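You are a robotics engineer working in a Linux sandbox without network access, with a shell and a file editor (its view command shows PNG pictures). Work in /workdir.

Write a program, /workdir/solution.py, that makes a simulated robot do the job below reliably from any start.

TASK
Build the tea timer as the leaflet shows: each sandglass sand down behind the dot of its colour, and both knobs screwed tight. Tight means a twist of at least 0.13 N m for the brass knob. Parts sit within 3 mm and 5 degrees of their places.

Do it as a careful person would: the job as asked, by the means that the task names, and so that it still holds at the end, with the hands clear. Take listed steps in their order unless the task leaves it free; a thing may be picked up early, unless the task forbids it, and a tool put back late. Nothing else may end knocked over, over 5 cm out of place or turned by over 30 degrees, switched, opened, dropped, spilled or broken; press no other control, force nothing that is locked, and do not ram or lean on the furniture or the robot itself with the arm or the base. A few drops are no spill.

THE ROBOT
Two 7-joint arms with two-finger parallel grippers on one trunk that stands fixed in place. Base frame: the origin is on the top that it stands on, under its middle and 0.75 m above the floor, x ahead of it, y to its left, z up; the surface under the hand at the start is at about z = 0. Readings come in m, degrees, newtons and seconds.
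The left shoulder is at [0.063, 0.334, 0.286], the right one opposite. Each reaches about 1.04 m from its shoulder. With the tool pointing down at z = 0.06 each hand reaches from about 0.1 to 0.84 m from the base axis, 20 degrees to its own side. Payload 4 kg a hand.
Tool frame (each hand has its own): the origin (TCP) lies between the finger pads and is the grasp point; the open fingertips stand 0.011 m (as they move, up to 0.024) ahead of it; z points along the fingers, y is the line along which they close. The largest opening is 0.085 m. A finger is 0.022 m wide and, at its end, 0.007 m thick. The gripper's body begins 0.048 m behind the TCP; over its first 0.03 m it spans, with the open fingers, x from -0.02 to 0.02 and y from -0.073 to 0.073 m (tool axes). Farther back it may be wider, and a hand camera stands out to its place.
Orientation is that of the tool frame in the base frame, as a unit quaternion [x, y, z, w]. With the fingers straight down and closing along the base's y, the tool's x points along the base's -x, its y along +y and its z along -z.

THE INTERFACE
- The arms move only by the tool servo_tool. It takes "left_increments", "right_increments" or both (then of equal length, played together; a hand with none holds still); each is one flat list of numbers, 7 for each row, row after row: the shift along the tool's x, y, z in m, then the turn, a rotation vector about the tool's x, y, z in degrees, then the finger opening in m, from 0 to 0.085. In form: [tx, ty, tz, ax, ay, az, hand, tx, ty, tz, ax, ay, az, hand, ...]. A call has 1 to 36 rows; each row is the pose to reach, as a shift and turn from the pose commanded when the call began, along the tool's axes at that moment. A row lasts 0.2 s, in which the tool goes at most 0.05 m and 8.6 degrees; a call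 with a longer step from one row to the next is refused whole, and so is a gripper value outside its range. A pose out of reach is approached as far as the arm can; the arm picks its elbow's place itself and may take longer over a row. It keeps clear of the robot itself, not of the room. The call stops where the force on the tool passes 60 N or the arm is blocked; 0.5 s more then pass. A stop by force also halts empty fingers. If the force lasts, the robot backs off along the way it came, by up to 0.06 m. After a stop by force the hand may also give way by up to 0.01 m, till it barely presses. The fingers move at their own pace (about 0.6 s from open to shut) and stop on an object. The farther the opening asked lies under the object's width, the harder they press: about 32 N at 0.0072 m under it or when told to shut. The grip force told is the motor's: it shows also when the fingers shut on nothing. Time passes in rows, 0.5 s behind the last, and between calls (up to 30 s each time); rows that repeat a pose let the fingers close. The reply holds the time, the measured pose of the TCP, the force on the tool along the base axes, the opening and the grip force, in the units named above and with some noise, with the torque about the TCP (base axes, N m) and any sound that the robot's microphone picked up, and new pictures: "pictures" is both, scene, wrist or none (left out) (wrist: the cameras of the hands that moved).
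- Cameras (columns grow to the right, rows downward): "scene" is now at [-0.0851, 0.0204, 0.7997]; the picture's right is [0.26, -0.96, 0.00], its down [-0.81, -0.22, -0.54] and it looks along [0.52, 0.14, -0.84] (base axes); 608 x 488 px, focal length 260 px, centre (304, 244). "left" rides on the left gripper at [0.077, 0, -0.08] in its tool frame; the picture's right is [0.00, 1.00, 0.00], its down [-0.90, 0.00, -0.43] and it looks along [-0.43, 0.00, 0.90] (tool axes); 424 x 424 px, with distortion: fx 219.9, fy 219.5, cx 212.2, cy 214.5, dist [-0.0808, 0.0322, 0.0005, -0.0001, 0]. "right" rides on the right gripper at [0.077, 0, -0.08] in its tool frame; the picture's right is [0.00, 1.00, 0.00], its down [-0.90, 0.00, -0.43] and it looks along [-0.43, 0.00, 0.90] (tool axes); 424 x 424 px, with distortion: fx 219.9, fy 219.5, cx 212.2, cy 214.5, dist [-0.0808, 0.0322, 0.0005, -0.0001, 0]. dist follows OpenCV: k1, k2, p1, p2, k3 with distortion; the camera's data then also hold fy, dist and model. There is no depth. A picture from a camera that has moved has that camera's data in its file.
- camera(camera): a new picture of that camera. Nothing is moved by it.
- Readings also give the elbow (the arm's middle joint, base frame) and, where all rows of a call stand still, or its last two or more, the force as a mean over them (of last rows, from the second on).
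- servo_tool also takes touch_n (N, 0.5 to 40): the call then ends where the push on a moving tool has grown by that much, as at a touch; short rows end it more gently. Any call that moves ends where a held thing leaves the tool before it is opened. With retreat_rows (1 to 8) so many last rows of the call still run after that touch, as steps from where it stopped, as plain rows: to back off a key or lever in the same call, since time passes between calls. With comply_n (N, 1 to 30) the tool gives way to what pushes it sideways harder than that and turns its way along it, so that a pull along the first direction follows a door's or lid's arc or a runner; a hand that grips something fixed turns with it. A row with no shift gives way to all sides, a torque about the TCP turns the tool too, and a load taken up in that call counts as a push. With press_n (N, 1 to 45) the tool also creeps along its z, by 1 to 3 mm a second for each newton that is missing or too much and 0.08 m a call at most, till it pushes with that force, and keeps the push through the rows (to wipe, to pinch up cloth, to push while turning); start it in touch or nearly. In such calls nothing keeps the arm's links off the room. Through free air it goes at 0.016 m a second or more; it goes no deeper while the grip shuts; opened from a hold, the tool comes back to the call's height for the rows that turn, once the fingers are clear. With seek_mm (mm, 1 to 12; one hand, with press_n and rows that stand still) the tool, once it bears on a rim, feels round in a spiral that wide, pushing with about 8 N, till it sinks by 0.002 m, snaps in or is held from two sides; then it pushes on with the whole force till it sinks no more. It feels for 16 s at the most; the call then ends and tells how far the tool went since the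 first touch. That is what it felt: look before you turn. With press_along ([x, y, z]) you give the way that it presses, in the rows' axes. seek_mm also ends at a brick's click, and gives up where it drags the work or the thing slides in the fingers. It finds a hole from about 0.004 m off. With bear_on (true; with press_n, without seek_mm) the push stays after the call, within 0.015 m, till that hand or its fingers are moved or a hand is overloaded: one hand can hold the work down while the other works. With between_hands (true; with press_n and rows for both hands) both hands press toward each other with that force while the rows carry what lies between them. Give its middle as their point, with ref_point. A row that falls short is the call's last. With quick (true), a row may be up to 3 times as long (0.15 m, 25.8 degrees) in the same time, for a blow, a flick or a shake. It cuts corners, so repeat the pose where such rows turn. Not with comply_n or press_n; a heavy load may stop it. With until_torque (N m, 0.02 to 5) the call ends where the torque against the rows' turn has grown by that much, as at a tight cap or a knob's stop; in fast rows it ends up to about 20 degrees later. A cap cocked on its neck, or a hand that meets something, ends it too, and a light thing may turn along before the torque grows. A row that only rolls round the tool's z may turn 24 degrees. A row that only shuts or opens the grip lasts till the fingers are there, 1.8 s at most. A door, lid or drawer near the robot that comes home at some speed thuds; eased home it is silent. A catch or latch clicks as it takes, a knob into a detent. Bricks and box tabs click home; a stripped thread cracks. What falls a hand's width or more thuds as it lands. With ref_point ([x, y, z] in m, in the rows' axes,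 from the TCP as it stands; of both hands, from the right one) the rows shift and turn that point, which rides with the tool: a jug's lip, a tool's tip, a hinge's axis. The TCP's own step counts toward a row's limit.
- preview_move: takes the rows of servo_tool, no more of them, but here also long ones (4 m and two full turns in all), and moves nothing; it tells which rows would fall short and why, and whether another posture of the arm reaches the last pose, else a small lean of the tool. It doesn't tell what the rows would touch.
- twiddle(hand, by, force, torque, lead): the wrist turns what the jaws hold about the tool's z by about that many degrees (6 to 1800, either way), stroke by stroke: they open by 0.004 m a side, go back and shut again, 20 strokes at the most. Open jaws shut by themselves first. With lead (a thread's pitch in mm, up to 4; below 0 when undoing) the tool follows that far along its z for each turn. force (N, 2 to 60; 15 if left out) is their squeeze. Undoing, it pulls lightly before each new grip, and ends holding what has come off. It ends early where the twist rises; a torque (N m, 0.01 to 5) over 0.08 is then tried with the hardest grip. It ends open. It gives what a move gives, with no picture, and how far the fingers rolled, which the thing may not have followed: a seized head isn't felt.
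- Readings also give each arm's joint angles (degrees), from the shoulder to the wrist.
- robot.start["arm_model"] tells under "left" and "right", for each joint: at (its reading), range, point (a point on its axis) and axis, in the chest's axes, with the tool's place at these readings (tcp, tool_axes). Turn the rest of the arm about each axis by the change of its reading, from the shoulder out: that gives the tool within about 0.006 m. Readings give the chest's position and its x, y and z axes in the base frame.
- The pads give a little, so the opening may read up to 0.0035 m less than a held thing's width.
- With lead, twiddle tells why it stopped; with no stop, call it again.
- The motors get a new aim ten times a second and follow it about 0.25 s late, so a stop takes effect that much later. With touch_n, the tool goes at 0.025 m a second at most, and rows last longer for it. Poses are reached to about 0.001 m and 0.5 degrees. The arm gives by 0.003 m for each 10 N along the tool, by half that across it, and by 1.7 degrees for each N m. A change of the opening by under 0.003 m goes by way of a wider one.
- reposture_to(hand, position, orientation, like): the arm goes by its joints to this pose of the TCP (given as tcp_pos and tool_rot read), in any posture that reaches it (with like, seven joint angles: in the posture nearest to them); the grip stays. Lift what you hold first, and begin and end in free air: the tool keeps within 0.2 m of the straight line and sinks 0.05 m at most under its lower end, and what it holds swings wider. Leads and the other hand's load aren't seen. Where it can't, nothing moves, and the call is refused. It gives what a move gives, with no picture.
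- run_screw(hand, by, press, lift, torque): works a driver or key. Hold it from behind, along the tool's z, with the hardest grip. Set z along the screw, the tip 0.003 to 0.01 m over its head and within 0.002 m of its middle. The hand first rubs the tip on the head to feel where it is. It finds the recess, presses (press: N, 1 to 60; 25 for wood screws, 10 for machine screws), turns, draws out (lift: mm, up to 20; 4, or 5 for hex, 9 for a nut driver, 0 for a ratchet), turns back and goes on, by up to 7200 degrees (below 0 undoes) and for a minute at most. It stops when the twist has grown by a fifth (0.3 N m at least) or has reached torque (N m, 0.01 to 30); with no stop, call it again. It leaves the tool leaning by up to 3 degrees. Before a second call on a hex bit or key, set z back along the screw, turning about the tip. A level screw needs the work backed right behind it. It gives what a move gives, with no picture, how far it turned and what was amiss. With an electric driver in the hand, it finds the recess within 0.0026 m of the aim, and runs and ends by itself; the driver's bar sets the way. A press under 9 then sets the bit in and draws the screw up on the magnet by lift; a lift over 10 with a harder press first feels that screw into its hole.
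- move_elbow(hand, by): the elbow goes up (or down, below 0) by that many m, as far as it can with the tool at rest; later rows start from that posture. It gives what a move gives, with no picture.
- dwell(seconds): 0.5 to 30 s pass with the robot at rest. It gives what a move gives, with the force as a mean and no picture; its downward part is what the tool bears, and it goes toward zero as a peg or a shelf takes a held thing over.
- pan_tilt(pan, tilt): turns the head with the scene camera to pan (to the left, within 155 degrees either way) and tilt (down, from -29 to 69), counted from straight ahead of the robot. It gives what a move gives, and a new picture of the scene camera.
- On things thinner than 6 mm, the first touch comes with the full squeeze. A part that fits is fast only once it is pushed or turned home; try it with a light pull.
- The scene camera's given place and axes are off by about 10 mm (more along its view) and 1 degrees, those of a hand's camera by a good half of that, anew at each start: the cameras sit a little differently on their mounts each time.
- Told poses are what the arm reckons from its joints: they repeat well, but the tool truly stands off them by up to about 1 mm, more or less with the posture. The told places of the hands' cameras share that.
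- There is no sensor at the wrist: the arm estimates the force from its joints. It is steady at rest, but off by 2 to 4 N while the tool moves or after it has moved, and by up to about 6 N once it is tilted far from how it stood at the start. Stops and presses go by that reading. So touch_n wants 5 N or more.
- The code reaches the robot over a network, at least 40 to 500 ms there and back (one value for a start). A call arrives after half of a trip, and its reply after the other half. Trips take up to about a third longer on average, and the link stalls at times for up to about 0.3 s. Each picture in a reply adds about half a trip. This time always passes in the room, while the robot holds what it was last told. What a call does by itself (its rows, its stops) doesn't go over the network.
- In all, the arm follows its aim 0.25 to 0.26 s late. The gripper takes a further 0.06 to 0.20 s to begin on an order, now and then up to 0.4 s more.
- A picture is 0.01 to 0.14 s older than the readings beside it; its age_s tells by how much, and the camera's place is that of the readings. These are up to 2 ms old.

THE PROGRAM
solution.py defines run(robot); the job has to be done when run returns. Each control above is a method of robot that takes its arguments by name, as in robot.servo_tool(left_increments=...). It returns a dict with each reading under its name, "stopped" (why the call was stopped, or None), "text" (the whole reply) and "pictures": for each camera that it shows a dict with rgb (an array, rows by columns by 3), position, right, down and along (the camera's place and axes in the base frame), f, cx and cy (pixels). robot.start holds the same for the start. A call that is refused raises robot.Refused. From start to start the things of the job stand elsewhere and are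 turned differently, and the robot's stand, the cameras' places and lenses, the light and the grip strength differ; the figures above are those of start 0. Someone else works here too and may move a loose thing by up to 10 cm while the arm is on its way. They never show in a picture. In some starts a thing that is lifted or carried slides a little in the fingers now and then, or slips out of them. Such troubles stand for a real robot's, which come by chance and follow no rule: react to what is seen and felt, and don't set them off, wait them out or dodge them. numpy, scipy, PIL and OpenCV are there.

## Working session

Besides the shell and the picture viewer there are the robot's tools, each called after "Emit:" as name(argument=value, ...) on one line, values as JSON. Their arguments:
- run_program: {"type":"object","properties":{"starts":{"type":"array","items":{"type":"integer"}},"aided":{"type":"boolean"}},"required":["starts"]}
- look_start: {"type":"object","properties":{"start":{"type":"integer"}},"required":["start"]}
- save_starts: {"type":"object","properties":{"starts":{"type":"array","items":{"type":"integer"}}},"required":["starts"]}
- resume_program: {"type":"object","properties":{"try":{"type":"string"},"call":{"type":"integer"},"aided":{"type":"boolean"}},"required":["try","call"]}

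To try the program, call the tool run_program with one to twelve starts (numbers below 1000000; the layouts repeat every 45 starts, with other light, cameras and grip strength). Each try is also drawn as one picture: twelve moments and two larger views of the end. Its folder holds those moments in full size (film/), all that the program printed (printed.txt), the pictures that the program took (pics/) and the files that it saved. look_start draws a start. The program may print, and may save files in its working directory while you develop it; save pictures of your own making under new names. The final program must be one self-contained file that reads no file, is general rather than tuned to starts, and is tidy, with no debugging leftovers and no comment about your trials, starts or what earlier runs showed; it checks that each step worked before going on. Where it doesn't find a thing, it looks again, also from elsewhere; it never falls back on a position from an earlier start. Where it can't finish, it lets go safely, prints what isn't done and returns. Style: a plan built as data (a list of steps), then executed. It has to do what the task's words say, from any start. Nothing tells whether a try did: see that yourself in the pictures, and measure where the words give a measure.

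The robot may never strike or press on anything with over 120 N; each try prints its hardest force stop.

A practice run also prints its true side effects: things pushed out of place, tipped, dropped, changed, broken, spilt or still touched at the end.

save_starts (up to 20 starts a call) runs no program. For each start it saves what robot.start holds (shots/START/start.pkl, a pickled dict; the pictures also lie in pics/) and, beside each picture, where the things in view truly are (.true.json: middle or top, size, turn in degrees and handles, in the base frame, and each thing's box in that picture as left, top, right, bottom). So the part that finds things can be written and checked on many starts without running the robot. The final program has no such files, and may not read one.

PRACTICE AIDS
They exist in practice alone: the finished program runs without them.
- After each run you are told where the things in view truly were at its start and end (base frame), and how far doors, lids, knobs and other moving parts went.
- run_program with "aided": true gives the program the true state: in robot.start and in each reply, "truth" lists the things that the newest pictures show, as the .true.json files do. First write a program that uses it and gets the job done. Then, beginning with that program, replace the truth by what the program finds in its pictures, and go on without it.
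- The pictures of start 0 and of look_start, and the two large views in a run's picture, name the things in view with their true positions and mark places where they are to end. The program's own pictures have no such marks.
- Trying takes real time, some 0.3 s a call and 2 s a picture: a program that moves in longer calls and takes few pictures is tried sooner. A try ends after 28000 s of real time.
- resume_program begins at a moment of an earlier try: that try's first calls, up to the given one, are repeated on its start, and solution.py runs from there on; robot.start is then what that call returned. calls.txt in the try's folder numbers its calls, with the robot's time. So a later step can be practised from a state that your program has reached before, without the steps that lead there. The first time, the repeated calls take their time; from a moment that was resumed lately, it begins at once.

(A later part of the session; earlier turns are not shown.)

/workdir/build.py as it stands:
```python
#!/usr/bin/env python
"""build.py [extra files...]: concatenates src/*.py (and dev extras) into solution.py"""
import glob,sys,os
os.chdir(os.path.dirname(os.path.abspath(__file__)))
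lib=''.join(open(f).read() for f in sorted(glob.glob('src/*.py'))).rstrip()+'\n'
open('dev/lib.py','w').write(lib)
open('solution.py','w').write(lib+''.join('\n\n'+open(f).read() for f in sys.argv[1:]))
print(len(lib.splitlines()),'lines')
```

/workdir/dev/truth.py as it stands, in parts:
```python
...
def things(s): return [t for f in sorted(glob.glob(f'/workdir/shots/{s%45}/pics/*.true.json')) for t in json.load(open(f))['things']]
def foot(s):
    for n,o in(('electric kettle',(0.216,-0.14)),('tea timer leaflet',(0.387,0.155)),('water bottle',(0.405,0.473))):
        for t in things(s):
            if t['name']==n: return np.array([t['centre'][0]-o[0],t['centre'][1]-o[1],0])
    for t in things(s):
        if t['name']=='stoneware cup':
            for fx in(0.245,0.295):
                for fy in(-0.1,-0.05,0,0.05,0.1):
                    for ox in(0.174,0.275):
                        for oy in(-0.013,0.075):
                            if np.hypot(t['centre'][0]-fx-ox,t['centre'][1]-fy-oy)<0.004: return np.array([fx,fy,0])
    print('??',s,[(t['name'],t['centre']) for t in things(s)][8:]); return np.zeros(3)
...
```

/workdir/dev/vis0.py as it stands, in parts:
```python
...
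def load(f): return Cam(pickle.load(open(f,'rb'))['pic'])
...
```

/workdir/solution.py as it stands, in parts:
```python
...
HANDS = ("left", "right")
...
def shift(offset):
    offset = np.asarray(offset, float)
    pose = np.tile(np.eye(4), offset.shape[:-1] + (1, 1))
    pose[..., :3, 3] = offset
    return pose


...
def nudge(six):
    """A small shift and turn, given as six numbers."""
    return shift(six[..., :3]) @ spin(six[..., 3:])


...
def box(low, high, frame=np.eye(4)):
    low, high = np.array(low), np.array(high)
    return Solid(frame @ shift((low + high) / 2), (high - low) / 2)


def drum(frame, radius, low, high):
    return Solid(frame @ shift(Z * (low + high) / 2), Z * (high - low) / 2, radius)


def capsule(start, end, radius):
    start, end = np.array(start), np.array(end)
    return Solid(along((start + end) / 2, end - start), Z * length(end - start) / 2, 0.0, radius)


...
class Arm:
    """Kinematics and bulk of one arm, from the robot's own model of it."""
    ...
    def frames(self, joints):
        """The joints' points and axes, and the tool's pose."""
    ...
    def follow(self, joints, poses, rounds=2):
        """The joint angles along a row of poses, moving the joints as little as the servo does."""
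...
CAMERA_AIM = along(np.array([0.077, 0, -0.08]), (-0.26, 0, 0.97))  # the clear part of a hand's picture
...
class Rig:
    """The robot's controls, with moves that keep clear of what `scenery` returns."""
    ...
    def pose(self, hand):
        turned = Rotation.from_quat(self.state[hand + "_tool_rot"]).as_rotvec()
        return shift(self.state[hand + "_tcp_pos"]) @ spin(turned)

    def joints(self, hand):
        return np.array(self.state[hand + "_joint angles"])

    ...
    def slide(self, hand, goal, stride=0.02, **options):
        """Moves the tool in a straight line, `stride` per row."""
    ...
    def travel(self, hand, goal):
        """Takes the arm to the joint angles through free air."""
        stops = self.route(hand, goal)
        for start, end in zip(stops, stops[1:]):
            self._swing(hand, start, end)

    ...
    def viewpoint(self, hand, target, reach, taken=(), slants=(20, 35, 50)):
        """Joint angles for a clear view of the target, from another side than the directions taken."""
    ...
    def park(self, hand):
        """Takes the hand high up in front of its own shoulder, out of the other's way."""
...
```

```bash
cd /workdir && python - <<'E'
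s=open('dev/truth.py').read()
s=s.replace("(('electric kettle',(0.216,-0.14)),","(('electric kettle',(0.216,-0.14)),('kettle lid',(0.211,-0.172)),")
open('dev/truth.py','w').write(s)
E
cat > dev/x_collect.py <<'E'
import pickle,time,traceback
def run(robot):
    T={}
    for t in robot.start['truth']: T.setdefault(t['name'],[]).append(t)
    F=np.array(T['kettle lid'][0]['centre'])-(0.211,-0.172,0); F[2]=0; foot=shift(F)
    unknown=[box((-1,-2,-1),(2,2,0.0)),box((0.16,-0.6,0),(2,2,0.27)),box((-1,0.44,0),(2,2,2)),box((0.66,-2,0),(2,2,2))]
    room=[box((-1,-2,-1),(2,2,0.0)),box((-1,0.54,0),(2,2,2),foot),box((0.31,-0.1,0),(1,0.55,0.31),foot),box((0.45,-2,0),(2,2,2),foot)]
    room+=[drum(foot@shift((x,y,0)),0.044,0,0.075) for x in(0.174,0.275) for y in(-0.013,0.075)]
    room+=[drum(foot@shift((0.218,-0.13,0)),0.07,0,0.152),box((0.155,-0.245,0),(0.265,-0.13,0.27),foot),box((0.19,-0.13,0.1),(0.26,-0.04,0.152),foot)]
    room+=[box((-0.04,-0.09,0),(0.04,0.09,0.025),foot)]+[drum(foot@shift((0,y,0)),0.003,0,0.131) for y in(-0.072,0.072)]
    parts={}
    for n,l in T.items():
        if any(k in n for k in('sandglass','pillar','plate','knob')) and 'board' not in n:
            for t in l: parts[(n,tuple(t['centre']))]=t
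    room+=[capsule(np.array(c)-(0,0,0.001),np.array(c),0.05) for n,c in parts]
    now=[unknown]
    rig=Rig(robot,lambda:now[0]); rec=[]; t0=time.time()
    raw=rig.call
    def call(control,**a):
        s=raw(control,**a)
        if control=='reposture_to':
            e=np.abs(rig.joints(a['hand'])-a['like']).max()
            if e>3 or s: print('posture off',round(e),s,np.round(a['like']),rig.joints(a['hand']))
        return s
    rig.call=call
    def snap(h,name):
        r=robot.camera(camera=h)
        rec.append(dict(name=name,hand=h,pic=r['pictures'][h],truth=r.get('truth'),state={k:v for k,v in rig.state.items() if k not in('pictures','truth','text')}))
    def views(h,target,reach,n,name):
        taken=[]
        for i in range(n):
            q=rig.viewpoint(h,np.array(target),reach,taken)
            if q is None: print('no view',h,name,i); break
            try: rig.travel(h,q)
            except (Trouble,robot.Refused) as e: print('travel',h,name,i,e); break
            taken.append((rig.pose(h)@CAMERA_AIM)[:3,2]); snap(h,f'{name}{i}')
    try:
        for h in HANDS:
            p=rig.pose(h); rig.slide(h,shift(Z*max(0.36-p[2,3],0))@p,0.04)
        for h in HANDS: rig.park(h)
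        snap('scene','scene')
        for h in HANDS:
            views(h,(0.27,0,0),0.45,1,'first'); rig.park(h)
        now[0]=room
        for h,s in zip(HANDS,(1,-1)):
            views(h,F+0.03*Z,0.22,4,'foot')
            views(h,(0.28,F[1]+s*0.22,0.03),0.33,3,'survey')
            for k,(n,c) in enumerate(parts):
                if ('sandglass' in n)==(h=='left'): views(h,c,0.2,3,n.split()[0]+f'{k}_')
            rig.park(h)
    except Exception: traceback.print_exc()
    pickle.dump(rec,open('rec.pkl','wb')); print(len(rec),'pictures',rig.state['time_s'],round(time.time()-t0))
E
python build.py dev/x_collect.py
cat > dev/fake.py <<'E'
"""kinematic stand-in for the robot, for offline checks"""
import pickle,numpy as np,sys
sys.path.insert(0,'/workdir'); import truth
import solution as S
from scipy.spatial.transform import Rotation
class Fake:
    class Refused(Exception): pass
    def __init__(s,n):
        s.start=pickle.load(open(f'/workdir/shots/{n}/start.pkl','rb')); s.start['truth']=truth.things(n)
        s.st=dict(s.start); s.arms={h:S.Arm(h,s.start) for h in S.HANDS}; s.calls=0
    def put(s,h,q):
        T=s.arms[h].frames(q)[2]; s.st=dict(s.st); s.calls+=1
        s.st.update({h+'_joint angles':list(q),h+'_tcp_pos':list(T[:3,3]),h+'_tool_rot':list(Rotation.from_matrix(T[:3,:3]).as_quat()),'stopped':None}); return s.st
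    def reposture_to(s,hand,position,orientation,like):
        s.st['time_s']+=np.abs(np.array(like)-s.st[hand+'_joint angles']).max()/20+.7; return s.put(hand,np.array(like))
    def servo_tool(s,**a):
        h='left' if 'left_increments' in a else 'right'; r=np.array(a[h+'_increments']).reshape(-1,7); q=np.array(s.st[h+'_joint angles'])
        P=s.arms[h].frames(q)[2]@S.nudge(np.c_[r[:,:3],np.radians(r[:,3:6])]); s.st['time_s']+=.2*len(r)+.7; s.st[h+'_opening']=r[-1,6]
        return s.put(h,s.arms[h].follow(q,P)[-1])
    def camera(s,camera): return {'pictures':s.start['pictures']}
if __name__=='__main__':
    import os; os.chdir('/tmp')
    for n in sys.argv[1:]: print('==',n); f=Fake(int(n)); S.run(f); print(f.calls)
E
cd dev && time python fake.py 0 17 22 23 39 44
```

```text
423 lines
== 0
41 pictures 225.45304056015982 2
75
== 17
41 pictures 228.20563107178364 2
69
== 22
travel left survey 1 the left arm has no free way
39 pictures 238.9690991424842 4
68
== 23
41 pictures 254.07649024960875 2
78
== 39
41 pictures 243.86580404958818 2
72
== 44
41 pictures 228.42237844229086 2
69
real	0m14.921s
user	0m14.556s
sys	0m0.473s
```

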